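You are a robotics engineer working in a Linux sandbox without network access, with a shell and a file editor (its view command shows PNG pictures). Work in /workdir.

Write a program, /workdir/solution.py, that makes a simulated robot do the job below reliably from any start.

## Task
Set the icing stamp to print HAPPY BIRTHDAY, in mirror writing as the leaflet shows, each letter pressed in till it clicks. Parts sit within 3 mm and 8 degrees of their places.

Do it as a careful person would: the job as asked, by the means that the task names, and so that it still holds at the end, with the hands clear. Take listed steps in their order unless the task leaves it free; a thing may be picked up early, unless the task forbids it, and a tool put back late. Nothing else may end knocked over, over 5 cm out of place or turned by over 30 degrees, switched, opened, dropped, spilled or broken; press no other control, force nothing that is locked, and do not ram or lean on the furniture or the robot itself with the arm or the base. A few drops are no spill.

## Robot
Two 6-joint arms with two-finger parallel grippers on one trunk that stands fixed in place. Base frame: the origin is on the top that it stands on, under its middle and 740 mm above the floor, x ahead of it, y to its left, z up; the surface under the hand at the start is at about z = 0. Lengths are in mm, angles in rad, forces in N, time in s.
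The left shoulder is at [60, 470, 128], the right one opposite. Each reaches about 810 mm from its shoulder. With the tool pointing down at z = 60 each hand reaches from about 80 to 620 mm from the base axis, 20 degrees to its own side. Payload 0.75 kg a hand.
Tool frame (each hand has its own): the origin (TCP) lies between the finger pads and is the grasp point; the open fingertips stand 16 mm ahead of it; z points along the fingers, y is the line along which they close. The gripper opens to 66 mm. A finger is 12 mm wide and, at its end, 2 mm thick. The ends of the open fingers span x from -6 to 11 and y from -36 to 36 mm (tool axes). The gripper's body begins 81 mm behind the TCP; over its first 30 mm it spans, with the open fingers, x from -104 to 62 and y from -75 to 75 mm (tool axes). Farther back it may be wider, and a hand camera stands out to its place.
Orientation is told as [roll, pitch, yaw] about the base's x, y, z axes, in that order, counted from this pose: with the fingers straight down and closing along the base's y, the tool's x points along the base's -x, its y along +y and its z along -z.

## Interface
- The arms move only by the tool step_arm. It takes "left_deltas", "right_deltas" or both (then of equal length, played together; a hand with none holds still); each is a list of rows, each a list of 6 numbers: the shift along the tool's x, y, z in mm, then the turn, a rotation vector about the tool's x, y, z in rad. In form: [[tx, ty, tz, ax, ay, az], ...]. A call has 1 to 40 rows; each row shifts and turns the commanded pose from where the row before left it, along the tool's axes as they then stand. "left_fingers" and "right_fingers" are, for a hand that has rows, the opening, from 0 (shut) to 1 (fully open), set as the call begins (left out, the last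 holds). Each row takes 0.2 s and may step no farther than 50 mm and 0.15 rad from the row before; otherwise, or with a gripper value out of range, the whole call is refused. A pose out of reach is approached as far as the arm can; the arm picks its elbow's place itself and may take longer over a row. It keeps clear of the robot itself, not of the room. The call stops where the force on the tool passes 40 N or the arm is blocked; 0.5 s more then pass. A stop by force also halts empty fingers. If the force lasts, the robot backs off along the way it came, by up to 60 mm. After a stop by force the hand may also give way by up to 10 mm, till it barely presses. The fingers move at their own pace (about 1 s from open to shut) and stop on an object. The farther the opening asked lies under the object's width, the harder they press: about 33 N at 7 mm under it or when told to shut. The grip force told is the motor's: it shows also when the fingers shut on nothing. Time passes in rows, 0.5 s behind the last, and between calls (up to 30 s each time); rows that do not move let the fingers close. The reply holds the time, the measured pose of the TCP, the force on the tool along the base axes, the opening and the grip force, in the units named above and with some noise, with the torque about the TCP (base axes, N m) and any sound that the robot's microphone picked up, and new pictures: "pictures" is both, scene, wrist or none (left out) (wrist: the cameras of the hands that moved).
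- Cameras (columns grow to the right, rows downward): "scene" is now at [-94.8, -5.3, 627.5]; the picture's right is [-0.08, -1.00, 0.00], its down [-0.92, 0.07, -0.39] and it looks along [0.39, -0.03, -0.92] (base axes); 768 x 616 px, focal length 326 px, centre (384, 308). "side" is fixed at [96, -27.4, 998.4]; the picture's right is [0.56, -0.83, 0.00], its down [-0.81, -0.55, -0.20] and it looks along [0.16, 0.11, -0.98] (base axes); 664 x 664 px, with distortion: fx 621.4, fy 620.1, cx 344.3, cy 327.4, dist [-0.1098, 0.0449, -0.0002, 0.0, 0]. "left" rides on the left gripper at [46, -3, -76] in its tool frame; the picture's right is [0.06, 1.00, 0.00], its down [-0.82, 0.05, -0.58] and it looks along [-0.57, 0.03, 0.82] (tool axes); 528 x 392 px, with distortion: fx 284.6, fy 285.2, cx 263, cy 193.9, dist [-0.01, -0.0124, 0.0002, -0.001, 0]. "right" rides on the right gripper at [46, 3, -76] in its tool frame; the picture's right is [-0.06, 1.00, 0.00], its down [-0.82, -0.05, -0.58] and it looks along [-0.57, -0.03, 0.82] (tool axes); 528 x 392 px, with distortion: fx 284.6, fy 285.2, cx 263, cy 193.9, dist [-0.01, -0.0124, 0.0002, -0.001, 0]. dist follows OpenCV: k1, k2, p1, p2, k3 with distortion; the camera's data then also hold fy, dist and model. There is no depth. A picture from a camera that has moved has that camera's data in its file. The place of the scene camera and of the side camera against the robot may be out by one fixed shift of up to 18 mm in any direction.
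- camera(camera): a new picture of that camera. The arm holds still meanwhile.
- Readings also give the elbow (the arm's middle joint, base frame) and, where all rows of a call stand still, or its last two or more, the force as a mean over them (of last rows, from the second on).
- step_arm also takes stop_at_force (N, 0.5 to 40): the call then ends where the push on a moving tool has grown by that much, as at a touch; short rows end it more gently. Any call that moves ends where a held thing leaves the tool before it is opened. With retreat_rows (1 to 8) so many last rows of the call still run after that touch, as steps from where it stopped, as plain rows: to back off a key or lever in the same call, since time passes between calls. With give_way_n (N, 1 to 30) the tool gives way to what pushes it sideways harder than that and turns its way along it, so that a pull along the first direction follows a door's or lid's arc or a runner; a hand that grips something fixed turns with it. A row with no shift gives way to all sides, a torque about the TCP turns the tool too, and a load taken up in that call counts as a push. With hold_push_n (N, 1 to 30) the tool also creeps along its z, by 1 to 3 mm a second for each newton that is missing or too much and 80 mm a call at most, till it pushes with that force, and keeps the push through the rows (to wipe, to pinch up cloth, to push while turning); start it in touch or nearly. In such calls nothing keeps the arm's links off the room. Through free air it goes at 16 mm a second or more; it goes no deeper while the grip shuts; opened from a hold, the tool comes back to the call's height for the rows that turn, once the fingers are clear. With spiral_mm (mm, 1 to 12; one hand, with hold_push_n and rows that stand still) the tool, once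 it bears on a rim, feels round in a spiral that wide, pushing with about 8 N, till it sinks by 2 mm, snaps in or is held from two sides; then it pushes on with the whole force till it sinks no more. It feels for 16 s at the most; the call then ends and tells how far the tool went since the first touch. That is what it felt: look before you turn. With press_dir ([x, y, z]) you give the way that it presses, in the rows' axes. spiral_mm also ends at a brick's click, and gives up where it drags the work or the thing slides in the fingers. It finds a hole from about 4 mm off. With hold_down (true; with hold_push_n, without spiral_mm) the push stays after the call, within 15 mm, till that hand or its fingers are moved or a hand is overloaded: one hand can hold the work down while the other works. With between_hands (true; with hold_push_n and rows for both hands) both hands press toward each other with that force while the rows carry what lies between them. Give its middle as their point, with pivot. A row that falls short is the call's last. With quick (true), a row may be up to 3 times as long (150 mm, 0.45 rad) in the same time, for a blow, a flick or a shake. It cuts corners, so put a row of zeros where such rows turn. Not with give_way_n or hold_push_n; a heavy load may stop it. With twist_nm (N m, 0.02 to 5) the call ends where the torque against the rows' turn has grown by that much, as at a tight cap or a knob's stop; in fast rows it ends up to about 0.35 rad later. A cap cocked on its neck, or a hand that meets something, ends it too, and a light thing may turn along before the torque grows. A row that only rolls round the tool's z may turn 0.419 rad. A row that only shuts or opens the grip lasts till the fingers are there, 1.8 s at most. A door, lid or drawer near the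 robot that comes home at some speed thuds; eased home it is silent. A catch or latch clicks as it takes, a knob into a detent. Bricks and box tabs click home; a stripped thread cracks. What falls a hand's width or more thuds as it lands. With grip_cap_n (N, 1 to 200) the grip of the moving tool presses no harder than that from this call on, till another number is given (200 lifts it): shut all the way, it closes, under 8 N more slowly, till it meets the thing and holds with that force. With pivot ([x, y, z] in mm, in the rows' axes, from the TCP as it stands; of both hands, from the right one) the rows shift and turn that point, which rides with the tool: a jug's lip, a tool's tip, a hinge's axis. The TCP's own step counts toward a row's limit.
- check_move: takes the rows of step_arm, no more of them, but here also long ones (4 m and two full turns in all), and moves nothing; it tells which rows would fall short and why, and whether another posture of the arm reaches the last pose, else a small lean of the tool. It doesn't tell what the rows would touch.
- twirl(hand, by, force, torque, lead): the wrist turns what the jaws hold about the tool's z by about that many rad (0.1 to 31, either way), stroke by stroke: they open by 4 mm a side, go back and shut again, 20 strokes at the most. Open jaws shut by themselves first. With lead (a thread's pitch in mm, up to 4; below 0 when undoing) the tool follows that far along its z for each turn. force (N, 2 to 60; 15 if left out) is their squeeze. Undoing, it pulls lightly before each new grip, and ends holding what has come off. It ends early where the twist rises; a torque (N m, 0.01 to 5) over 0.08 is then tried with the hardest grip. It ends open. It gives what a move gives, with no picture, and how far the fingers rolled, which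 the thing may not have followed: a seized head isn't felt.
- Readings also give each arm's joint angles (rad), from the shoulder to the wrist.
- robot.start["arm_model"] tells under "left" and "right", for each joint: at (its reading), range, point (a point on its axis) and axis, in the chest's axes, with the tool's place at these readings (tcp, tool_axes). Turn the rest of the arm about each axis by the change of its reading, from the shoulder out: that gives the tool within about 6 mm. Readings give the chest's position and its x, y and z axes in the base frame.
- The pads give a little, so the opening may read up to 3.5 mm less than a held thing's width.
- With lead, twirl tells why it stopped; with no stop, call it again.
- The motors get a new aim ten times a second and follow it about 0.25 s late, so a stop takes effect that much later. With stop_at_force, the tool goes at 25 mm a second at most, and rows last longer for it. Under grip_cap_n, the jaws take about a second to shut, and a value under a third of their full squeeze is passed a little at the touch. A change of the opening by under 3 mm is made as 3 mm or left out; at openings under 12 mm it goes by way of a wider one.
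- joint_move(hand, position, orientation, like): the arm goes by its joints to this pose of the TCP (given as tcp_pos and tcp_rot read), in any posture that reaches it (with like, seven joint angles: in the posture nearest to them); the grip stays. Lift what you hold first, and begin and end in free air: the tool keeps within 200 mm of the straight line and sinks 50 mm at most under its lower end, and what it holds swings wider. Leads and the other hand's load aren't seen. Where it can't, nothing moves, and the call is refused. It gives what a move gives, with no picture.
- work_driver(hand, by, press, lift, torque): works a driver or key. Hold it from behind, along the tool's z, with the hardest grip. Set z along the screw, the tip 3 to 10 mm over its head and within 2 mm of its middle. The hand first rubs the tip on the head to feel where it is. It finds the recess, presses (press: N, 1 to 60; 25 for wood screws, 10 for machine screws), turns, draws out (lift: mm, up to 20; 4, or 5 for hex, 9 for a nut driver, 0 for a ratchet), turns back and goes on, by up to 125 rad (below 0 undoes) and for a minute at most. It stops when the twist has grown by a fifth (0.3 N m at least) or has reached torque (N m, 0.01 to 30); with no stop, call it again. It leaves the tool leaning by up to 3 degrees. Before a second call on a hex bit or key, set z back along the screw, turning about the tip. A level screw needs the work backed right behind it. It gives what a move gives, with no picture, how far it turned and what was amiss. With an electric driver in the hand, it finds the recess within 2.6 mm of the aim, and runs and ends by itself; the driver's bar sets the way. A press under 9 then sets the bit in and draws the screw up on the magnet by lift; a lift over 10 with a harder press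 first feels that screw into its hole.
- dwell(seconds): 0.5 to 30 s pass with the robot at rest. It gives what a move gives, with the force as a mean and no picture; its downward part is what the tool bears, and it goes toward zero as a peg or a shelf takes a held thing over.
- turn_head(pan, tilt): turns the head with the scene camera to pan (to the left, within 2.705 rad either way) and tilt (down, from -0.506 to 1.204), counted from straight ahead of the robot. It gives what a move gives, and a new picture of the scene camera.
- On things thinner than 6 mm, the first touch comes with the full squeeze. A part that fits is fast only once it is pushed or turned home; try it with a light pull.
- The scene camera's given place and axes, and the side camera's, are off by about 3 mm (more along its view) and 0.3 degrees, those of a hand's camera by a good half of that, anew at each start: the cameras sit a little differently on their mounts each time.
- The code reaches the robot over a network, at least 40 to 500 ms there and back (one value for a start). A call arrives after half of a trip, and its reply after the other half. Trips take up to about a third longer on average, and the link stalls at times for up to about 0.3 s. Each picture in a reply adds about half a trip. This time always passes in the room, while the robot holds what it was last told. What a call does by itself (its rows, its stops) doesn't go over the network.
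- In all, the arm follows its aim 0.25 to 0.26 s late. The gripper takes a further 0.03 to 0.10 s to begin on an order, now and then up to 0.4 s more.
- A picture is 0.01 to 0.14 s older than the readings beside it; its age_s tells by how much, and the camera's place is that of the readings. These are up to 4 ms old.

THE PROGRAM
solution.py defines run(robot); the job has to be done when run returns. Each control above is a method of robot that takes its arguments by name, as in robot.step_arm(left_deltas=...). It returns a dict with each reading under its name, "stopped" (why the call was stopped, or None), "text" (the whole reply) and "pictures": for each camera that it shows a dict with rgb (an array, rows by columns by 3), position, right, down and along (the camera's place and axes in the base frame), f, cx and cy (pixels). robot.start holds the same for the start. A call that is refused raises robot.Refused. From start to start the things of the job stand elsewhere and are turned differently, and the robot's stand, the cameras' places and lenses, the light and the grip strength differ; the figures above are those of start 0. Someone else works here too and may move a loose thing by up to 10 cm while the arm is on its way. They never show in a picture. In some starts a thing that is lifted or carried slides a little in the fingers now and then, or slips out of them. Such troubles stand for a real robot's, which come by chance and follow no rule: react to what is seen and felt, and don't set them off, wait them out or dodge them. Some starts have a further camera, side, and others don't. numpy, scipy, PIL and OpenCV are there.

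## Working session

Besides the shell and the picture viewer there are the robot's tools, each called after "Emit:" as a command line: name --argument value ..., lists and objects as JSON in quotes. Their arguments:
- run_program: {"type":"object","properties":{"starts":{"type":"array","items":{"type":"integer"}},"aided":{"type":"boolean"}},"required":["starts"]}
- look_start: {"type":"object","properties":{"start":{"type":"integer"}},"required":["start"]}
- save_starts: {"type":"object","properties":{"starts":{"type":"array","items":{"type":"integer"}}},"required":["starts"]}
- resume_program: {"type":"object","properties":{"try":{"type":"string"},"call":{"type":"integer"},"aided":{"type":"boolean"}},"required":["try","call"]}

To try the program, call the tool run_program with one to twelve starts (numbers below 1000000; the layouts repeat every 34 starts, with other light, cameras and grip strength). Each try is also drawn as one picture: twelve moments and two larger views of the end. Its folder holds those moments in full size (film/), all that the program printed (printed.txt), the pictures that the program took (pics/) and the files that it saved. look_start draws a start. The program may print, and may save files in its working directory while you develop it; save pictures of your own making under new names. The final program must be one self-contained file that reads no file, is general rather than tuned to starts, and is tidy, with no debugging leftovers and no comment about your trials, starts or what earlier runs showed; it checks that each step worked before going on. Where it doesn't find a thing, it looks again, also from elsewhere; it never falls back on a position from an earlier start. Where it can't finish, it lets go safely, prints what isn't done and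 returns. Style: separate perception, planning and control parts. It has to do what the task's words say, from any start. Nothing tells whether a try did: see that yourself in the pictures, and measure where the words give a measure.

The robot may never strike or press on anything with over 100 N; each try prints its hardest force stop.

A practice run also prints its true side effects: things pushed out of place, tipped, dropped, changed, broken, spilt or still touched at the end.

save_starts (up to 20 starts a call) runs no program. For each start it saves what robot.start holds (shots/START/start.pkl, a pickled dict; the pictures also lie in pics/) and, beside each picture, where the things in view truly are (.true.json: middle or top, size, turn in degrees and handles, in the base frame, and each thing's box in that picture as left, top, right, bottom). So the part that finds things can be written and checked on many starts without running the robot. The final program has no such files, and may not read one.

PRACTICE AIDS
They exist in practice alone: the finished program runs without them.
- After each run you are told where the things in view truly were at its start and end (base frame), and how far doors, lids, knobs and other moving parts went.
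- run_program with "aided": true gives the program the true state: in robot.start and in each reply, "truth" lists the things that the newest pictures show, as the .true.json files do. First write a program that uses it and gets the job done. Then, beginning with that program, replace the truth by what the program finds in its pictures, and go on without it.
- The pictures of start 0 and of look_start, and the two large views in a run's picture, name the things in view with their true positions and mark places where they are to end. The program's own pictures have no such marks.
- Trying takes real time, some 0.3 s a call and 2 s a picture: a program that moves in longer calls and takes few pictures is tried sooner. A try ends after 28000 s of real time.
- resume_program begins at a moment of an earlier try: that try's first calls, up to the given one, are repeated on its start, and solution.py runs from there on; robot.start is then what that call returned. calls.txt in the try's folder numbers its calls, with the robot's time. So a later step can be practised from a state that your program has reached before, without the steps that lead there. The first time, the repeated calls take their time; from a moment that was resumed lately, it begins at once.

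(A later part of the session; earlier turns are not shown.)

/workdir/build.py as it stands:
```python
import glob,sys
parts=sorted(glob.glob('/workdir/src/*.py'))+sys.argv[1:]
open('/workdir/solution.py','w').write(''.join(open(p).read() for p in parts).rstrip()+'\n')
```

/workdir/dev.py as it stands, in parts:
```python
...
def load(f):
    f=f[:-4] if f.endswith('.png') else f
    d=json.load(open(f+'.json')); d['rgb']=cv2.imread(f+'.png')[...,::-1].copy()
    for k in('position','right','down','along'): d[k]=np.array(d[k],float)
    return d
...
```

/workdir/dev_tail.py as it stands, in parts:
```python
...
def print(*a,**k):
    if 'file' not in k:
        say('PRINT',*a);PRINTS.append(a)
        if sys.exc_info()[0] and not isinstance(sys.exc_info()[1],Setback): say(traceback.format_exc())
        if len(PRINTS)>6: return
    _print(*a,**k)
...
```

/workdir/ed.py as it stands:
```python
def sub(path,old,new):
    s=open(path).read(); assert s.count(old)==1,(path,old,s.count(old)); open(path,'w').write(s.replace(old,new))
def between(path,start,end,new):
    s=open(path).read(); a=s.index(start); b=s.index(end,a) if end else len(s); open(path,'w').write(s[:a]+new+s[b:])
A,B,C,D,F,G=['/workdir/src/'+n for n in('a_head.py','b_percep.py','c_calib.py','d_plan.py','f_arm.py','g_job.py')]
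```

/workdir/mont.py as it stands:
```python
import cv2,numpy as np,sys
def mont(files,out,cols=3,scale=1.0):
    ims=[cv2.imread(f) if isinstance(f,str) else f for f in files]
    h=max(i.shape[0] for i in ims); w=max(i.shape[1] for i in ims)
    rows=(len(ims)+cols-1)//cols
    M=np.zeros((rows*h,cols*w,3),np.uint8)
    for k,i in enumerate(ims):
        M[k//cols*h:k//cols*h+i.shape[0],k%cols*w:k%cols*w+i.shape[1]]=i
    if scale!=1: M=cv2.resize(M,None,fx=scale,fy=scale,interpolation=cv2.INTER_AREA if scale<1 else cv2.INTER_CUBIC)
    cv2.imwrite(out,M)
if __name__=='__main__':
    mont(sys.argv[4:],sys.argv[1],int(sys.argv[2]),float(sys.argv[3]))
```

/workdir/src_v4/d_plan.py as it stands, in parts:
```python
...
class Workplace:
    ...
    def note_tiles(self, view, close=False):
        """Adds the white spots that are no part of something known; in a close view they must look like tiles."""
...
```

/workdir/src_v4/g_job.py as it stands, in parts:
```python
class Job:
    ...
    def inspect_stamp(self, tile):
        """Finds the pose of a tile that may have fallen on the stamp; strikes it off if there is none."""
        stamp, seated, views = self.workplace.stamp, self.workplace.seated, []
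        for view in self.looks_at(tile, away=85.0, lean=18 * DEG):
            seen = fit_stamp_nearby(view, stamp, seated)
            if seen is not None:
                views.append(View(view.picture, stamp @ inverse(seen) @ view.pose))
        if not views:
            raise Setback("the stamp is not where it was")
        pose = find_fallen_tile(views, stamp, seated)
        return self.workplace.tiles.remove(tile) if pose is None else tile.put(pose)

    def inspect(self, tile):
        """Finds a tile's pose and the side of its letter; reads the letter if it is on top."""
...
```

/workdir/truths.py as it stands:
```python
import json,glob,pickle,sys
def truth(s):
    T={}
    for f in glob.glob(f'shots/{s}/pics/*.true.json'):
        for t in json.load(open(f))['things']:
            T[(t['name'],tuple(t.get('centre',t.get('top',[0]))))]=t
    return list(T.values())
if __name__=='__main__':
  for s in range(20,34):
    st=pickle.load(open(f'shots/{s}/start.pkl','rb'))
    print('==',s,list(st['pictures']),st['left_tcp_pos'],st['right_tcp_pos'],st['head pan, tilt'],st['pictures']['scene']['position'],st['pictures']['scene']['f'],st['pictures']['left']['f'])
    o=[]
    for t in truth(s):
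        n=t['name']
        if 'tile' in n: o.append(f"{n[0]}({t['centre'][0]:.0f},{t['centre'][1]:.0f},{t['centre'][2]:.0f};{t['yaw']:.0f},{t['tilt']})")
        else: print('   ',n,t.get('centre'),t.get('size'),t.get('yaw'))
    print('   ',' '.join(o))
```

```bash
cd /workdir; export OMP_NUM_THREADS=1; cat > e16.py <<'EOF'
from ed import *
sub(G,'''                return self.workplace.tiles.remove(tile)
            evidence +=''','''                return self.workplace.tiles.remove(tile)
            self.workplace.note_tiles(view, close=True)
            evidence +=''')
EOF
python e16.py; python build.py dev_tail.py; python -c "import solution"; timeout 400 python sim_plan.py 0 3 2>&1 | tail -8; ls runs | tail -5; python - <<'EOF'
import json,glob
d=json.load(open(sorted(glob.glob('/workdir/shots/0/pics/*scene*.true.json'))[0]))
print(type(d)); 
for t in (d if isinstance(d,list) else d.get('things',d)): print(t)
EOF
```

```text
0 8s 10 6 ls 9
1 9s 10 6 ls 11
2 7s 10 6 ls 8
022_start64
022_start65
023_start66
023_start67
023_start68
<class 'dict'>
{'name': 'icing stamp', 'centre': [315.0, 150.0, 17.0], 'size': [204.0, 92.0, 33.0], 'yaw': -90.0, 'tilt': 0, 'foot_top_z': [0.0, 33.0], 'box': [254, 234, 351, 280]}
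{'name': 'h-letter tile', 'centre': [422.0, 138.0, 8.0], 'size': [16.0, 20.0, 23.0], 'yaw': -113.0, 'tilt': 90, 'foot_top_z': [0.0, 16.0], 'box': [303, 212, 316, 225]}
{'name': 'a-letter tile', 'centre': [238.0, 197.0, 8.0], 'size': [16.0, 20.0, 23.0], 'yaw': -21.0, 'tilt': 90, 'foot_top_z': [0.0, 16.0], 'box': [274, 283, 288, 297]}
{'name': 'p-letter tile', 'centre': [227.0, 133.0, 8.0], 'size': [16.0, 20.0, 23.0], 'yaw': -55.0, 'tilt': 90, 'foot_top_z': [0.0, 16.0], 'box': [304, 286, 319, 300]}
{'name': 'p-letter tile', 'centre': [140.0, 167.0, 8.0], 'size': [16.0, 20.0, 23.0], 'yaw': 77.0, 'tilt': 90, 'foot_top_z': [0.0, 16.0], 'box': [288, 326, 300, 339]}
{'name': 'y-letter tile', 'centre': [401.0, -169.0, 8.0], 'size': [16.0, 20.0, 23.0], 'yaw': -96.0, 'tilt': 90, 'foot_top_z': [0.0, 16.0], 'box': [435, 210, 447, 223]}
{'name': 'b-letter tile', 'centre': [235.0, -95.0, 8.0], 'size': [16.0, 20.0, 23.0], 'yaw': -127.0, 'tilt': 90, 'foot_top_z': [0.0, 16.0], 'box': [411, 274, 425, 288]}
{'name': 'i-letter tile', 'centre': [107.0, -17.0, 8.0], 'size': [16.0, 20.0, 23.0], 'yaw': 27.0, 'tilt': 90, 'foot_top_z': [0.0, 16.0], 'box': [380, 333, 394, 349]}
{'name': 'r-letter tile', 'centre': [277.0, 312.0, 8.0], 'size': [16.0, 20.0, 23.0], 'yaw': 118.0, 'tilt': 90, 'foot_top_z': [0.0, 16.0], 'box': [220, 271, 236, 285]}
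{'name': 't-letter tile', 'centre': [151.0, 88.0, 8.0], 'size': [16.0, 20.0, 23.0], 'yaw': -27.0, 'tilt': 90, 'foot_top_z': [0.0, 16.0], 'box': [326, 316, 341, 332]}
{'name': 'h-letter tile', 'centre': [301.0, -135.0, 8.0], 'size': [16.0, 20.0, 23.0], 'yaw': -53.0, 'tilt': 90, 'foot_top_z': [0.0, 16.0], 'box': [426, 246, 439, 261]}
{'name': 'd-letter tile', 'centre': [410.0, 314.0, 8.0], 'size': [16.0, 20.0, 23.0], 'yaw': -9.0, 'tilt': 90, 'foot_top_z': [0.0, 16.0], 'box': [227, 222, 240, 234]}
{'name': 'a-letter tile', 'centre': [447.0, 240.0, 8.0], 'size': [16.0, 20.0, 23.0], 'yaw': 75.0, 'tilt': 90, 'foot_top_z': [0.0, 16.0], 'box': [260, 207, 272, 219]}
{'name': 'y-letter tile', 'centre': [441.0, -31.0, 8.0], 'size': [16.0, 20.0, 23.0], 'yaw': 18.0, 'tilt': 90, 'foot_top_z': [0.0, 16.0], 'box': [376, 201, 385, 213]}
{'name': 'v-letter tile', 'centre': [227.0, 0.0, 11.0], 'size': [16.0, 20.0, 23.0], 'yaw': 93.0, 'tilt': 0, 'foot_top_z': [0.0, 23.0], 'box': [369, 281, 378, 294]}
{'name': 'l-letter tile', 'centre': [354.0, -54.0, 11.0], 'size': [16.0, 20.0, 23.0], 'yaw': -97.0, 'tilt': 0, 'foot_top_z': [0.0, 23.0], 'box': [390, 229, 397, 242]}
```

Emit:
run_program --starts '[102,105,106,108,111,112,115,117,119,121]' --aided true

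```text
start 102: the program ran to its end; ended at 1448 s after 1003 calls; force stops 0; side effects: none; picture: runs/024_start102/film.png
truly, at the start (base frame, mm): icing stamp middle [315.0, 150.0, 17.0], turned -90.0 degrees; h-letter tile middle [422.0, 138.0, 8.0], turned -113.0 degrees; a-letter tile middle [238.0, 196.0, 8.0], turned -21.0 degrees; p-letter tile middle [227.0, 133.0, 8.0], turned -55.0 degrees; p-letter tile middle [140.0, 167.0, 8.0], turned 77.0 degrees; y-letter tile middle [401.0, -169.0, 8.0], turned -96.0 degrees; b-letter tile middle [235.0, -96.0, 8.0], turned -127.0 degrees; i-letter tile middle [107.0, -17.0, 8.0], turned 27.0 degrees; r-letter tile middle [277.0, 312.0, 8.0], turned 118.0 degrees; t-letter tile middle [151.0, 88.0, 8.0], turned -27.0 degrees; h-letter tile middle [301.0, -135.0, 8.0], turned -53.0 degrees; d-letter tile middle [410.0, 313.0, 8.0], turned -9.0 degrees; a-letter tile middle [447.0, 240.0, 8.0], turned 75.0 degrees; y-letter tile middle [441.0, -31.0, 8.0], turned 18.0 degrees; v-letter tile middle [227.0, 0.0, 11.0], turned 93.0 degrees; l-letter tile middle [354.0, -54.0, 11.0], turned -97.0 degrees
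truly, at the end (base frame, mm): icing stamp middle [314.0, 157.0, 17.0], turned -91.0 degrees; h-letter tile middle [337.0, 110.0, 37.0], turned 88.0 degrees; a-letter tile middle [338.0, 133.0, 37.0], turned -92.0 degrees; p-letter tile middle [338.0, 156.0, 37.0], turned -92.0 degrees; p-letter tile middle [339.0, 179.0, 37.0], turned -91.0 degrees; y-letter tile middle [292.0, 238.0, 37.0], turned -91.0 degrees; b-letter tile middle [289.0, 77.0, 37.0], turned -92.0 degrees; i-letter tile middle [289.0, 100.0, 37.0], turned 89.0 degrees; r-letter tile middle [290.0, 123.0, 37.0], turned -93.0 degrees; t-letter tile middle [290.0, 146.0, 37.0], turned -92.0 degrees; h-letter tile middle [291.0, 169.0, 37.0], turned 89.0 degrees; d-letter tile middle [291.0, 192.0, 37.0], turned -92.0 degrees; a-letter tile middle [292.0, 215.0, 37.0], turned -91.0 degrees; y-letter tile middle [340.0, 202.0, 37.0], turned -91.0 degrees; roller handle middle [335.0, -460.0, 103.0], turned -90.0 degrees; e-letter tile middle [288.0, 354.0, 11.0], turned 85.0 degrees
Done: every letter of HAPPY BIRTHDAY has clicked into its socket.
seated 13 prints 1

start 105: the program ran to its end; ended at 1907 s after 1143 calls; force stops 1, the hardest at 45 N; side effects: none; picture: runs/024_start105/film.png
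truly, at the start (base frame, mm): icing stamp middle [138.0, 209.0, 17.0], turned 28.0 degrees; h-letter tile middle [268.0, 330.0, 8.0], turned 113.0 degrees; a-letter tile middle [285.0, 271.0, 8.0], turned -174.0 degrees; p-letter tile middle [445.0, -27.0, 8.0], turned -8.0 degrees; p-letter tile middle [347.0, 39.0, 8.0], turned 54.0 degrees; y-letter tile middle [133.0, 64.0, 8.0], turned -82.0 degrees; b-letter tile middle [342.0, 163.0, 8.0], turned 20.0 degrees; i-letter tile middle [324.0, 110.0, 8.0], turned 8.0 degrees; r-letter tile middle [238.0, 39.0, 8.0], turned -65.0 degrees; t-letter tile middle [390.0, 210.0, 8.0], turned 100.0 degrees; h-letter tile middle [273.0, -60.0, 8.0], turned -151.0 degrees; d-letter tile middle [247.0, 501.0, 8.0], turned -120.0 degrees; a-letter tile middle [336.0, 307.0, 8.0], turned -153.0 degrees; y-letter tile middle [101.0, -20.0, 8.0], turned -21.0 degrees; leaflet middle [539.0, -410.0, 133.0], turned -90.0 degrees; roller handle middle [285.0, -410.0, 103.0], turned -90.0 degrees
truly, at the end (base frame, mm): icing stamp middle [125.0, 276.0, 17.0], turned 29.0 degrees; h-letter tile middle [154.0, 319.0, 37.0], turned -151.0 degrees; a-letter tile middle [134.0, 308.0, 37.0], turned 29.0 degrees; p-letter tile middle [94.0, 286.0, 37.0], turned 29.0 degrees; p-letter tile middle [114.0, 297.0, 37.0], turned 28.0 degrees; y-letter tile middle [73.0, 275.0, 37.0], turned 29.0 degrees; b-letter tile middle [207.0, 294.0, 37.0], turned 29.0 degrees; i-letter tile middle [187.0, 283.0, 37.0], turned -151.0 degrees; r-letter tile middle [167.0, 272.0, 37.0], turned 29.0 degrees; t-letter tile middle [147.0, 261.0, 37.0], turned 29.0 degrees; h-letter tile middle [127.0, 250.0, 37.0], turned -151.0 degrees; d-letter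 tile middle [107.0, 239.0, 37.0], turned 29.0 degrees; a-letter tile middle [86.0, 228.0, 37.0], turned 29.0 degrees; y-letter tile middle [66.0, 216.0, 37.0], turned 28.0 degrees; roller handle middle [285.0, -410.0, 103.0], turned -90.0 degrees; e-letter tile middle [238.0, 404.0, 11.0], turned 85.0 degrees
Setback: the stamp has been moved.
Setback: no tile is to be made out at [144. 369.].
Setback: no tile is to be made out at [ 8. 82.].
Setback: the tile has slid too far in the fingers.
Setback: the stamp is not where it was.
Done: every letter of HAPPY BIRTHDAY has clicked into its socket.
seated 13 prints 6

start 106: the program ran to its end; ended at 1526 s after 969 calls; force stops 0; side effects: none; picture: runs/024_start106/film.png
truly, at the start (base frame, mm): icing stamp middle [314.0, 130.0, 17.0], turned -172.0 degrees; h-letter tile middle [248.0, 305.0, 8.0], turned -67.0 degrees; a-letter tile middle [382.0, 384.0, 8.0], turned -147.0 degrees; p-letter tile middle [316.0, -54.0, 8.0], turned -96.0 degrees; p-letter tile middle [328.0, 304.0, 8.0], turned 155.0 degrees; y-letter tile middle [411.0, -36.0, 8.0], turned -84.0 degrees; b-letter tile middle [454.0, 184.0, 8.0], turned -71.0 degrees; i-letter tile middle [186.0, -66.0, 8.0], turned 99.0 degrees; r-letter tile middle [420.0, 287.0, 8.0], turned 66.0 degrees; t-letter tile middle [194.0, 258.0, 8.0], turned -46.0 degrees; h-letter tile middle [297.0, -101.0, 8.0], turned -78.0 degrees; d-letter tile middle [162.0, 63.0, 8.0], turned 41.0 degrees; a-letter tile middle [455.0, 119.0, 8.0], turned 38.0 degrees; y-letter tile middle [88.0, 48.0, 8.0], turned -102.0 degrees; roller handle middle [335.0, -460.0, 103.0], turned -90.0 degrees; leaflet middle [589.0, -460.0, 133.0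], turned -90.0 degrees
truly, at the end (base frame, mm): icing stamp middle [314.0, 130.0, 17.0], turned -172.0 degrees; h-letter tile middle [272.0, 100.0, 37.0], turned 8.0 degrees; a-letter tile middle [368.0, 162.0, 37.0], turned -172.0 degrees; p-letter tile middle [317.0, 107.0, 37.0], turned -172.0 degrees; p-letter tile middle [340.0, 110.0, 37.0], turned -172.0 degrees; y-letter tile middle [363.0, 113.0, 37.0], turned -172.0 degrees; b-letter tile middle [231.0, 143.0, 37.0], turned -172.0 degrees; i-letter tile middle [254.0, 146.0, 37.0], turned 7.0 degrees; r-letter tile middle [277.0, 149.0, 37.0], turned -172.0 degrees; t-letter tile middle [299.0, 153.0, 37.0], turned -173.0 degrees; h-letter tile middle [322.0, 156.0, 37.0], turned 8.0 degrees; d-letter tile middle [345.0, 159.0, 37.0], turned -171.0 degrees; a-letter tile middle [295.0, 103.0, 37.0], turned -172.0 degrees; y-letter tile middle [390.0, 165.0, 37.0], turned -171.0 degrees; roller handle middle [335.0, -460.0, 103.0], turned -90.0 degrees; e-letter tile middle [288.0, 354.0, 11.0], turned 85.0 degrees
Setback: no tile is to be made out at [445. 138.].
Setback: a tile is not where it was.
Done: every letter of HAPPY BIRTHDAY has clicked into its socket.
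seated 13 prints 3

start 108: the program ran to its end; ended at 1793 s after 1188 calls; force stops 0; side effects: none; picture: runs/024_start108/film.png
truly, at the start (base frame, mm): icing stamp middle [314.0, 160.0, 17.0], turned -101.0 degrees; h-letter tile middle [191.0, 385.0, 8.0], turned -56.0 degrees; a-letter tile middle [444.0, 308.0, 8.0], turned 55.0 degrees; p-letter tile middle [409.0, -101.0, 8.0], turned 1.0 degrees; p-letter tile middle [434.0, 184.0, 8.0], turned -24.0 degrees; y-letter tile middle [456.0, 39.0, 8.0], turned -27.0 degrees; b-letter tile middle [595.0, -128.0, 8.0], turned 70.0 degrees; i-letter tile middle [213.0, 91.0, 8.0], turned 118.0 degrees; r-letter tile middle [237.0, 367.0, 8.0], turned 99.0 degrees; t-letter tile middle [191.0, 183.0, 8.0], turned -159.0 degrees; h-letter tile middle [357.0, -45.0, 8.0], turned -107.0 degrees; d-letter tile middle [399.0, 363.0, 8.0], turned -134.0 degrees; a-letter tile middle [383.0, 437.0, 8.0], turned 178.0 degrees; y-letter tile middle [460.0, 112.0, 8.0], turned 170.0 degrees; l-letter tile middle [404.0, -54.0, 11.0], turned -97.0 degrees; v-letter tile middle [277.0, 0.0, 11.0], turned 93.0 degrees
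truly, at the end (base frame, mm): icing stamp middle [273.0, 243.0, 17.0], turned -101.0 degrees; h-letter tile middle [288.0, 193.0, 37.0], turned 79.0 degrees; a-letter tile middle [292.0, 216.0, 37.0], turned -101.0 degrees; p-letter tile middle [302.0, 261.0, 37.0], turned -101.0 degrees; p-letter tile middle [297.0, 239.0, 37.0], turned -101.0 degrees; y-letter tile middle [266.0, 327.0, 37.0], turned -101.0 degrees; b-letter tile middle [234.0, 169.0, 37.0], turned -102.0 degrees; i-letter tile middle [239.0, 192.0, 37.0], turned 79.0 degrees; r-letter tile middle [243.0, 214.0, 37.0], turned -101.0 degrees; t-letter tile middle [248.0, 237.0, 37.0], turned -102.0 degrees; h-letter tile middle [252.0, 259.0, 37.0], turned 79.0 degrees; d-letter tile middle [257.0, 282.0, 37.0], turned -101.0 degrees; a-letter tile middle [261.0, 304.0, 37.0], turned -101.0 degrees; y-letter tile middle [306.0, 284.0, 37.0], turned -101.0 degrees; roller handle middle [385.0, -460.0, 103.0], turned -90.0 degrees; e-letter tile middle [338.0, 354.0, 11.0], turned 85.0 degrees
Setback: the stamp has been moved.
Setback: the fingers have not closed on the tile alone.
Setback: the left arm has not arrived.
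Setback: no tile is to be made out at [ 221. -239.].
Done: every letter of HAPPY BIRTHDAY has clicked into its socket.
seated 13 prints 5

start 111: the program ran to its end; ended at 1774 s after 1048 calls; force stops 0; side effects: none; picture: runs/024_start111/film.png
truly, at the start (base frame, mm): icing stamp middle [271.0, 186.0, 17.0], turned 132.0 degrees; h-letter tile middle [494.0, 112.0, 8.0], turned -139.0 degrees; a-letter tile middle [305.0, 348.0, 8.0], turned -3.0 degrees; p-letter tile middle [572.0, -102.0, 8.0], turned -96.0 degrees; p-letter tile middle [470.0, 248.0, 8.0], turned 144.0 degrees; y-letter tile middle [253.0, 4.0, 8.0], turned -37.0 degrees; b-letter tile middle [480.0, -21.0, 8.0], turned 169.0 degrees; i-letter tile middle [542.0, -44.0, 8.0], turned -125.0 degrees; r-letter tile middle [446.0, 161.0, 8.0], turned 43.0 degrees; t-letter tile middle [215.0, 483.0, 8.0], turned 58.0 degrees; h-letter tile middle [357.0, 11.0, 8.0], turned 176.0 degrees; d-letter tile middle [250.0, 437.0, 8.0], turned -165.0 degrees; a-letter tile middle [517.0, 474.0, 8.0], turned -120.0 degrees; y-letter tile middle [415.0, 226.0, 8.0], turned -146.0 degrees; roller handle middle [385.0, -410.0, 103.0], turned -90.0 degrees; zigzag ring middle [356.0, -538.0, 5.0], turned 90.0 degrees
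truly, at the end (base frame, mm): icing stamp middle [269.0, 190.0, 17.0], turned 132.0 degrees; h-letter tile middle [295.0, 197.0, 37.0], turned -48.0 degrees; a-letter tile middle [236.0, 191.0, 37.0], turned 132.0 degrees; p-letter tile middle [267.0, 156.0, 37.0], turned 133.0 degrees; p-letter tile middle [252.0, 174.0, 37.0], turned 132.0 degrees; y-letter tile middle [341.0, 146.0, 37.0], turned 132.0 degrees; b-letter tile middle [234.0, 266.0, 37.0], turned 132.0 degrees; i-letter tile middle [249.0, 248.0, 37.0], turned -48.0 degrees; r-letter tile middle [264.0, 231.0, 37.0], turned 131.0 degrees; t-letter tile middle [280.0, 214.0, 37.0], turned 132.0 degrees; h-letter tile middle [221.0, 208.0, 37.0], turned -48.0 degrees; d-letter tile middle [310.0, 180.0, 37.0], turned 133.0 degrees; a-letter tile middle [326.0, 163.0, 37.0], turned 133.0 degrees; y-letter tile middle [282.0, 139.0, 37.0], turned 132.0 degrees; roller handle middle [385.0, -410.0, 103.0], turned -90.0 degrees; e-letter tile middle [338.0, 404.0, 11.0], turned 85.0 degrees
Done: every letter of HAPPY BIRTHDAY has clicked into its socket.
seated 13 prints 1

start 112: the program ran to its end; ended at 1453 s after 941 calls; force stops 0; side effects: none; picture: runs/024_start112/film.png
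truly, at the start (base frame, mm): icing stamp middle [255.0, 163.0, 17.0], turned -92.0 degrees; h-letter tile middle [336.0, 175.0, 8.0], turned 77.0 degrees; a-letter tile middle [173.0, 223.0, 8.0], turned -125.0 degrees; p-letter tile middle [332.0, 65.0, 8.0], turned -26.0 degrees; p-letter tile middle [354.0, 252.0, 8.0], turned -10.0 degrees; y-letter tile middle [121.0, -65.0, 8.0], turned -117.0 degrees; b-letter tile middle [252.0, 298.0, 8.0], turned -178.0 degrees; i-letter tile middle [282.0, -139.0, 8.0], turned 18.0 degrees; r-letter tile middle [60.0, 283.0, 8.0], turned -36.0 degrees; t-letter tile middle [355.0, 302.0, 8.0], turned -22.0 degrees; h-letter tile middle [73.0, 139.0, 8.0], turned 142.0 degrees; d-letter tile middle [134.0, 124.0, 8.0], turned -92.0 degrees; a-letter tile middle [144.0, 308.0, 8.0], turned 39.0 degrees; y-letter tile middle [89.0, 8.0, 8.0], turned -110.0 degrees; leaflet middle [539.0, -460.0, 133.0], turned -90.0 degrees; roller handle middle [285.0, -460.0, 103.0], turned -90.0 degrees
truly, at the end (base frame, mm): icing stamp middle [256.0, 164.0, 17.0], turned -92.0 degrees; h-letter tile middle [278.0, 117.0, 37.0], turned 88.0 degrees; a-letter tile middle [279.0, 140.0, 37.0], turned -93.0 degrees; p-letter tile middle [280.0, 163.0, 37.0], turned -92.0 degrees; p-letter tile middle [281.0, 186.0, 37.0], turned -93.0 degrees; y-letter tile middle [235.0, 245.0, 37.0], turned -93.0 degrees; b-letter tile middle [228.0, 84.0, 37.0], turned -93.0 degrees; i-letter tile middle [229.0, 107.0, 37.0], turned 88.0 degrees; r-letter tile middle [230.0, 130.0, 37.0], turned -92.0 degrees; t-letter tile middle [231.0, 153.0, 37.0], turned -92.0 degrees; h-letter tile middle [232.0, 176.0, 37.0], turned 88.0 degrees;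 d-letter tile middle [233.0, 199.0, 37.0], turned -92.0 degrees; a-letter tile middle [234.0, 222.0, 37.0], turned -93.0 degrees; y-letter tile middle [281.0, 209.0, 37.0], turned -93.0 degrees; roller handle middle [285.0, -460.0, 103.0], turned -90.0 degrees; e-letter tile middle [238.0, 354.0, 11.0], turned 85.0 degrees
Setback: the fingers have not closed on the tile alone.
Done: every letter of HAPPY BIRTHDAY has clicked into its socket.
seated 13 prints 2

start 115: the program ran to its end; ended at 1693 s after 1028 calls; force stops 0; side effects: none; picture: runs/024_start115/film.png
truly, at the start (base frame, mm): icing stamp middle [297.0, 84.0, 17.0], turned -178.0 degrees; h-letter tile middle [422.0, 458.0, 8.0], turned -140.0 degrees; a-letter tile middle [253.0, 342.0, 8.0], turned 135.0 degrees; p-letter tile middle [486.0, -134.0, 8.0], turned 106.0 degrees; p-letter tile middle [336.0, 299.0, 8.0], turned -101.0 degrees; y-letter tile middle [163.0, -53.0, 8.0], turned -55.0 degrees; b-letter tile middle [335.0, 239.0, 8.0], turned 72.0 degrees; i-letter tile middle [384.0, -167.0, 8.0], turned 166.0 degrees; r-letter tile middle [489.0, 305.0, 8.0], turned -45.0 degrees; t-letter tile middle [246.0, 458.0, 8.0], turned -124.0 degrees; h-letter tile middle [226.0, -108.0, 8.0], turned -64.0 degrees; d-letter tile middle [293.0, 406.0, 8.0], turned -151.0 degrees; a-letter tile middle [430.0, 214.0, 8.0], turned 69.0 degrees; y-letter tile middle [480.0, -43.0, 8.0], turned 49.0 degrees; roller handle middle [385.0, -460.0, 103.0], turned -90.0 degrees; zigzag ring middle [356.0, -588.0, 5.0], turned 90.0 degrees
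truly, at the end (base frame, mm): icing stamp middle [298.0, 85.0, 17.0], turned -179.0 degrees; h-letter tile middle [309.0, 110.0, 37.0], turned 1.0 degrees; a-letter tile middle [355.0, 111.0, 37.0], turned -178.0 degrees; p-letter tile middle [322.0, 62.0, 37.0], turned -179.0 degrees; p-letter tile middle [299.0, 61.0, 37.0], turned -179.0 degrees; y-letter tile middle [345.0, 63.0, 37.0], turned -179.0 degrees; b-letter tile middle [217.0, 107.0, 37.0], turned -179.0 degrees; i-letter tile middle [240.0, 108.0, 37.0], turned 1.0 degrees; r-letter tile middle [263.0, 108.0, 37.0], turned -179.0 degrees; t-letter tile middle [286.0, 109.0, 37.0], turned -179.0 degrees; h-letter tile middle [253.0, 60.0, 37.0], turned 1.0 degrees; d-letter tile middle [332.0, 110.0, 37.0], turned -178.0 degrees; a-letter tile middle [276.0, 61.0, 37.0], turned -178.0 degrees; y-letter tile middle [378.0, 111.0, 37.0], turned -178.0 degrees; roller handle middle [385.0, -460.0, 103.0], turned -90.0 degrees; e-letter tile middle [338.0, 354.0, 11.0], turned 85.0 degrees
Setback: no tile is to be made out at [164. -54.].
Setback: no tile is to be made out at [ 222. -245.].
Done: every letter of HAPPY BIRTHDAY has clicked into its socket.
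seated 13 prints 3

start 117: the program ran to its end; ended at 1710 s after 1028 calls; force stops 0; side effects: none; picture: runs/024_start117/film.png
truly, at the start (base frame, mm): icing stamp middle [185.0, 280.0, 17.0], turned -19.0 degrees; h-letter tile middle [304.0, 90.0, 8.0], turned 177.0 degrees; a-letter tile middle [422.0, 449.0, 8.0], turned -57.0 degrees; p-letter tile middle [347.0, 220.0, 8.0], turned -11.0 degrees; p-letter tile middle [357.0, 107.0, 8.0], turned 102.0 degrees; y-letter tile middle [457.0, 123.0, 8.0], turned 4.0 degrees; b-letter tile middle [581.0, -143.0, 8.0], turned 83.0 degrees; i-letter tile middle [262.0, -40.0, 8.0], turned -74.0 degrees; r-letter tile middle [315.0, 46.0, 8.0], turned -84.0 degrees; t-letter tile middle [283.0, 387.0, 8.0], turned -77.0 degrees; h-letter tile middle [307.0, 154.0, 8.0], turned -167.0 degrees; d-letter tile middle [396.0, 349.0, 8.0], turned 82.0 degrees; a-letter tile middle [137.0, 33.0, 8.0], turned 171.0 degrees; y-letter tile middle [421.0, 24.0, 8.0], turned 167.0 degrees; roller handle middle [385.0, -460.0, 103.0], turned -90.0 degrees; zigzag ring middle [356.0, -588.0, 5.0], turned 90.0 degrees
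truly, at the end (base frame, mm): icing stamp middle [131.0, 235.0, 17.0], turned -18.0 degrees; h-letter tile middle [113.0, 216.0, 37.0], turned 163.0 degrees; a-letter tile middle [69.0, 229.0, 37.0], turned -17.0 degrees; p-letter tile middle [138.0, 258.0, 37.0], turned -18.0 degrees; p-letter tile middle [116.0, 265.0, 37.0], turned -18.0 degrees; y-letter tile middle [94.0, 272.0, 37.0], turned -18.0 degrees; b-letter tile middle [201.0, 188.0, 37.0], turned -18.0 degrees; i-letter tile middle [179.0, 195.0, 37.0], turned 163.0 degrees; r-letter tile middle [157.0, 202.0, 37.0], turned -17.0 degrees; t-letter tile middle [135.0, 209.0, 37.0], turned -18.0 degrees; h-letter tile middle [182.0, 244.0, 37.0], turned 162.0 degrees; d-letter tile middle [91.0, 223.0, 37.0], turned -19.0 degrees; a-letter tile middle [160.0, 251.0, 37.0], turned -17.0 degrees; y-letter tile middle [47.0, 236.0, 37.0], turned -18.0 degrees; roller handle middle [385.0, -460.0, 103.0], turned -90.0 degrees; e-letter tile middle [338.0, 354.0, 11.0], turned 85.0 degrees
Setback: the stamp has been moved.
Done: every letter of HAPPY BIRTHDAY has clicked into its socket.
seated 13 prints 2

start 119: the program ran to its end; ended at 1726 s after 978 calls; force stops 0; side effects: none; picture: runs/024_start119/film.png
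truly, at the start (base frame, mm): icing stamp middle [173.0, 124.0, 17.0], turned -139.0 degrees; h-letter tile middle [103.0, 312.0, 8.0], turned -38.0 degrees; a-letter tile middle [384.0, 182.0, 8.0], turned -47.0 degrees; p-letter tile middle [348.0, 135.0, 8.0], turned -3.0 degrees; p-letter tile middle [336.0, 437.0, 8.0], turned 109.0 degrees; y-letter tile middle [330.0, 5.0, 8.0], turned 132.0 degrees; b-letter tile middle [366.0, 50.0, 8.0], turned 27.0 degrees; i-letter tile middle [105.0, -19.0, 8.0], turned -97.0 degrees; r-letter tile middle [188.0, 472.0, 8.0], turned -148.0 degrees; t-letter tile middle [193.0, 311.0, 8.0], turned -105.0 degrees; h-letter tile middle [336.0, 212.0, 8.0], turned 56.0 degrees; d-letter tile middle [189.0, 256.0, 8.0], turned 98.0 degrees; a-letter tile middle [348.0, 343.0, 8.0], turned -44.0 degrees; y-letter tile middle [430.0, 181.0, 8.0], turned 51.0 degrees; v-letter tile middle [227.0, 0.0, 11.0], turned 93.0 degrees; l-letter tile middle [354.0, -54.0, 11.0], turned -97.0 degrees
truly, at the end (base frame, mm): icing stamp middle [176.0, 149.0, 17.0], turned -139.0 degrees; h-letter tile middle [169.0, 175.0, 37.0], turned 41.0 degrees; a-letter tile middle [175.0, 116.0, 37.0], turned -139.0 degrees; p-letter tile middle [192.0, 131.0, 37.0], turned -140.0 degrees; p-letter tile middle [210.0, 146.0, 37.0], turned -141.0 degrees; y-letter tile middle [227.0, 161.0, 37.0], turned -140.0 degrees; b-letter tile middle [100.0, 115.0, 37.0], turned -141.0 degrees; i-letter tile middle [117.0, 130.0, 37.0], turned 41.0 degrees; r-letter tile middle [135.0, 145.0, 37.0], turned -139.0 degrees; t-letter tile middle [152.0, 160.0, 37.0], turned -140.0 degrees; h-letter tile middle [157.0, 101.0, 37.0], turned 40.0 degrees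; d-letter tile middle [187.0, 190.0, 37.0], turned -140.0 degrees; a-letter tile middle [204.0, 205.0, 37.0], turned -141.0 degrees; y-letter tile middle [222.0, 220.0, 37.0], turned -140.0 degrees; roller handle middle [335.0, -460.0, 103.0], turned -90.0 degrees; e-letter tile middle [288.0, 354.0, 11.0], turned 85.0 degrees
Setback: no tile is to be made out at [168. 221.].
Setback: no tile is to be made out at [428. 184.].
Done: every letter of HAPPY BIRTHDAY has clicked into its socket.
seated 13 prints 3

start 121: the program ran to its end; ended at 1632 s after 931 calls; force stops 0; side effects: none; picture: runs/024_start121/film.png
truly, at the start (base frame, mm): icing stamp middle [173.0, 206.0, 17.0], turned -77.0 degrees; h-letter tile middle [477.0, 395.0, 8.0], turned -62.0 degrees; a-letter tile middle [381.0, 163.0, 8.0], turned 106.0 degrees; p-letter tile middle [491.0, -102.0, 8.0], turned -147.0 degrees; p-letter tile middle [370.0, 482.0, 8.0], turned -57.0 degrees; y-letter tile middle [411.0, 255.0, 8.0], turned 128.0 degrees; b-letter tile middle [117.0, 51.0, 8.0], turned -54.0 degrees; i-letter tile middle [382.0, 116.0, 8.0], turned -46.0 degrees; r-letter tile middle [330.0, 237.0, 8.0], turned 159.0 degrees; t-letter tile middle [496.0, 199.0, 8.0], turned -178.0 degrees; h-letter tile middle [316.0, -9.0, 8.0], turned -72.0 degrees; d-letter tile middle [312.0, 281.0, 8.0], turned -36.0 degrees; a-letter tile middle [314.0, 96.0, 8.0], turned -165.0 degrees; y-letter tile middle [353.0, -67.0, 8.0], turned -118.0 degrees; v-letter tile middle [277.0, 50.0, 11.0], turned 93.0 degrees; e-letter tile middle [338.0, 404.0, 11.0], turned 85.0 degrees
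truly, at the end (base frame, mm): icing stamp middle [171.0, 210.0, 17.0], turned -76.0 degrees; h-letter tile middle [145.0, 215.0, 37.0], turned 104.0 degrees; a-letter tile middle [134.0, 260.0, 37.0], turned -75.0 degrees; p-letter tile middle [189.0, 238.0, 37.0], turned -77.0 degrees; p-letter tile middle [195.0, 215.0, 37.0], turned -76.0 degrees; y-letter tile middle [129.0, 282.0, 37.0], turned -75.0 degrees; b-letter tile middle [167.0, 126.0, 37.0], turned -76.0 degrees; i-letter tile middle [162.0, 148.0, 37.0], turned 104.0 degrees; r-letter tile middle [156.0, 170.0, 37.0], turned -77.0 degrees; t-letter tile middle [151.0, 193.0, 37.0], turned -76.0 degrees; h-letter tile middle [206.0, 171.0, 37.0], turned 103.0 degrees; d-letter tile middle [140.0, 237.0, 37.0], turned -76.0 degrees; a-letter tile middle [200.0, 193.0, 37.0], turned -75.0 degrees; y-letter tile middle [184.0, 260.0, 37.0], turned -76.0 degrees; roller handle middle [385.0, -410.0, 103.0], turned -90.0 degrees; e-letter tile middle [338.0, 404.0, 11.0], turned 85.0 degrees
Setback: a tile is not where it was.
Setback: no tile is to be made out at [497. 198.].
Done: every letter of HAPPY BIRTHDAY has clicked into its socket.
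seated 13 prints 3
```

```bash
cd /workdir; ls runs/024_start105 runs/023_start66; grep -l "truly" -r runs/023_start66 runs/024_start105 | head; grep -n "PRINT\|reply" runs/024_start105/trace.txt | head -60
```

```text
runs/023_start66:
calls.txt
film
film.png
log.pkl
pics
printed.txt
solution.py
trace.txt

runs/024_start105:
calls.txt
film
film.png
log.pkl
pics
printed.txt
solution.py
trace.txt
runs/023_start66/solution.py
runs/024_start105/solution.py
1:[65] PRINT Setback: the stamp has been moved.
6:[134] PRINT Setback: no tile is to be made out at [144. 369.].
45:[204]    reply step_arm None ['heard: snap']
88:[274]    reply step_arm None ['heard: snap']
104:[288]    reply check_move None ["left hand would fall short: row 11 (row 11: the arm would meet the robot's body; short by 9.0 mm and 0.0 rad; no clear posture reaches the last pose from here; it does with the tool turned by [0.157, "]
129:[339] PRINT Setback: no tile is to be made out at [ 8. 82.].
276:[665] PRINT Setback: the tile has slid too far in the fingers.
303:[706]    reply step_arm None ['heard: snap']
377:[856]    reply step_arm stopped in row 5 (left hand): the force on the tool passed its limit at 45 N (the readings are from after the stop); the commanded pose is now the measured one ['stops so far: 1, the hardest at 45 N']
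378:[857]    reply step_arm None ['stops so far: 1, the hardest at 45 N']
379:[858]    reply step_arm None ['stops so far: 1, the hardest at 45 N']
383:[858] PRINT Setback: the stamp is not where it was.
384:[860]    reply step_arm None ['stops so far: 1, the hardest at 45 N']
385:[861]    reply turn_head None ['stops so far: 1, the hardest at 45 N']
387:[862]    reply step_arm None ['stops so far: 1, the hardest at 45 N']
388:[866]    reply step_arm None ['stops so far: 1, the hardest at 45 N']
389:[867]    reply step_arm None ['stops so far: 1, the hardest at 45 N']
390:[868]    reply step_arm None ['stops so far: 1, the hardest at 45 N']
391:[869]    reply step_arm None ['stops so far: 1, the hardest at 45 N']
393:[870]    reply step_arm None ['stops so far: 1, the hardest at 45 N']
395:[871]    reply step_arm None ['stops so far: 1, the hardest at 45 N']
396:[872]    reply step_arm None ['stops so far: 1, the hardest at 45 N']
397:[874]    reply step_arm None ['stops so far: 1, the hardest at 45 N']
398:[875]    reply step_arm None ['stops so far: 1, the hardest at 45 N']
406:[879]    reply step_arm None ['stops so far: 1, the hardest at 45 N']
407:[880]    reply step_arm None ['stops so far: 1, the hardest at 45 N']
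409:[881]    reply step_arm None ['stops so far: 1, the hardest at 45 N']
411:[882]    reply step_arm None ['stops so far: 1, the hardest at 45 N']
412:[883]    reply step_arm None ['stops so far: 1, the hardest at 45 N']
414:[884]    reply step_arm None ['stops so far: 1, the hardest at 45 N']
415:[885]    reply step_arm None ['stops so far: 1, the hardest at 45 N']
416:[887]    reply step_arm None ['stops so far: 1, the hardest at 45 N']
417:[888]    reply step_arm None ['stops so far: 1, the hardest at 45 N']
423:[889]    reply step_arm None ['stops so far: 1, the hardest at 45 N']
424:[890]    reply step_arm None ['stops so far: 1, the hardest at 45 N']
426:[891]    reply step_arm None ['stops so far: 1, the hardest at 45 N']
432:[892]    reply step_arm None ['stops so far: 1, the hardest at 45 N']
434:[893]    reply step_arm None ['stops so far: 1, the hardest at 45 N']
436:[894]    reply step_arm None ['stops so far: 1, the hardest at 45 N']
438:[895]    reply step_arm None ['stops so far: 1, the hardest at 45 N']
440:[896]    reply step_arm None ['heard: snap', 'stops so far: 1, the hardest at 45 N']
442:[897]    reply step_arm None ['stops so far: 1, the hardest at 45 N']
444:[898]    reply step_arm None ['stops so far: 1, the hardest at 45 N']
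445:[899]    reply step_arm None ['stops so far: 1, the hardest at 45 N']
446:[900]    reply step_arm None ['stops so far: 1, the hardest at 45 N']
451:[904]    reply step_arm None ['stops so far: 1, the hardest at 45 N']
452:[905]    reply step_arm None ['stops so far: 1, the hardest at 45 N']
454:[906]    reply step_arm None ['stops so far: 1, the hardest at 45 N']
456:[907]    reply step_arm None ['stops so far: 1, the hardest at 45 N']
458:[908]    reply step_arm None ['stops so far: 1, the hardest at 45 N']
459:[909]    reply step_arm None ['stops so far: 1, the hardest at 45 N']
460:[911]    reply step_arm None ['stops so far: 1, the hardest at 45 N']
461:[912]    reply step_arm None ['stops so far: 1, the hardest at 45 N']
467:[913]    reply step_arm None ['stops so far: 1, the hardest at 45 N']
468:[914]    reply step_arm None ['stops so far: 1, the hardest at 45 N']
470:[915]    reply step_arm None ['stops so far: 1, the hardest at 45 N']
476:[916]    reply step_arm None ['stops so far: 1, the hardest at 45 N']
477:[917]    reply step_arm None ['stops so far: 1, the hardest at 45 N']
479:[918]    reply step_arm None ['stops so far: 1, the hardest at 45 N']
481:[919]    reply step_arm None ['stops so far: 1, the hardest at 45 N']
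```

```bash
cd /workdir; for s in 108 112 115 119; do echo == $s; grep -n "PRINT" runs/024_start$s/trace.txt; done; cat show.py; cat lib.py | head -60
```

```text
== 108
1:[65] PRINT Setback: the stamp has been moved.
152:[396] PRINT Setback: the fingers have not closed on the tile alone.
359:[781] PRINT Setback: the left arm has not arrived.
433:[897] PRINT Setback: no tile is to be made out at [ 221. -239.].
658:[1188] PRINT Done: every letter of HAPPY BIRTHDAY has clicked into its socket.
== 112
359:[654] PRINT Setback: the fingers have not closed on the tile alone.
585:[941] PRINT Done: every letter of HAPPY BIRTHDAY has clicked into its socket.
== 115
55:[165] PRINT Setback: no tile is to be made out at [164. -54.].
441:[798] PRINT Setback: no tile is to be made out at [ 222. -245.].
610:[1028] PRINT Done: every letter of HAPPY BIRTHDAY has clicked into its socket.
== 119
5:[71] PRINT Setback: no tile is to be made out at [168. 221.].
296:[572] PRINT Setback: no tile is to be made out at [428. 184.].
630:[978] PRINT Done: every letter of HAPPY BIRTHDAY has clicked into its socket.
exec(open('lib.py').read())
ims=[]
for a in sys.argv[1:]:
    d,cs=a.split(':');L=load_log(d)
    for c in cs.split(','):
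        l=L[int(c)];v=view_of(l);im=cv2.resize(cv2.imread(l['file']),None,fx=1.5,fy=1.5,interpolation=cv2.INTER_CUBIC)
        for k,g,r in l['fits']:
            P=r if r is not None else g
            if P.ndim==1: pts=np.r_[P[:2],10][None]
            elif k=='stamp': pts=apply(P,np.vstack([np.zeros((1,3))]+[e.points for e in stamp_edges(v,P,l['seated'])]))
            else: pts=apply(P,tile_edges(v,P).points)
            for p in v.project(pts): cv2.circle(im,tuple(map(int,(p*1.5+.25).clip(-9,9999).round())),1,(0,220,0) if r is not None else (255,0,0),-1)
        im=im[:420,130:660].copy();cv2.putText(im,f"{c} {l['side'][0]} {l['where']}",(3,14),0,.5,(0,0,255));ims.append(im)
mont(ims,'v/a.png',min(3,len(ims)),1)
import glob as _g
for _f in sorted(_g.glob('/workdir/src/*.py')): exec(compile(open(_f).read(),_f,'exec'))
import pickle,json,glob,sys,time
from mont import mont
np.set_printoptions(linewidth=200,suppress=True,precision=2)
def tool_of(r,h): return frame(Rotation.from_euler('xyz',r[h+'_tcp_rot']).as_matrix()@TOOL_DOWN,r[h+'_tcp_pos'])
def draw_tile(v,pose,size=22,out=160,txt='',im=None,edges=None):
    c=v.project(pose[:3,3]);s=out/(2*size*v.scale_at(pose[:3,3]))
    M=np.array([[s,0,out/2-s*c[0]],[0,s,out/2-s*c[1]]]);im=cv2.warpAffine(v.rgb[...,::-1].astype(np.uint8),M,(out,out),flags=cv2.INTER_CUBIC)
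    f=lambda P:((v.project(apply(pose,P))-c)*s+out/2).round().astype(int)
    for e in edges or [tile_edges(v,pose)]:
        for p in f(e.points): cv2.circle(im,tuple(map(int,p)),1,(0,200,0),-1)
    a,b=f(np.array([[0,0,10],[0,0,18.]]));cv2.line(im,tuple(map(int,a)),tuple(map(int,b)),(255,0,0),1)
    cv2.putText(im,txt,(2,12),0,.42,(0,0,0),1);return im

def load_log(d):
    L=pickle.load(open(f'runs/{d}/log.pkl','rb'))
    files=[f for f in sorted(glob.glob(f'runs/{d}/pics/*.png'),key=lambda f:int(f.split('/')[-1].split('_')[0])) if not f.split('/')[-1].startswith('000') and (f.endswith('left.png') or f.endswith('right.png'))]
    for l,f in zip(L,files): l['file']=f
    if len(files)!=len(L): print('count',len(files),len(L))
    return {l['call']:l for l in L}
def view_of(l):
    p=dict(l['pic']);p['rgb']=cv2.imread(l['file'])[...,::-1].copy();return View(p,l['pose']@l['mount'])
def scene_pics(d):
    out=[]
    for f in sorted(glob.glob(f'runs/{d}/pics/*_scene.json'),key=lambda f:int(f.split('/')[-1].split('_')[0]))[1:]:
        p=json.load(open(f));p['rgb']=cv2.imread(f[:-4]+'png')[...,::-1].copy();out.append(p)
    return out
```

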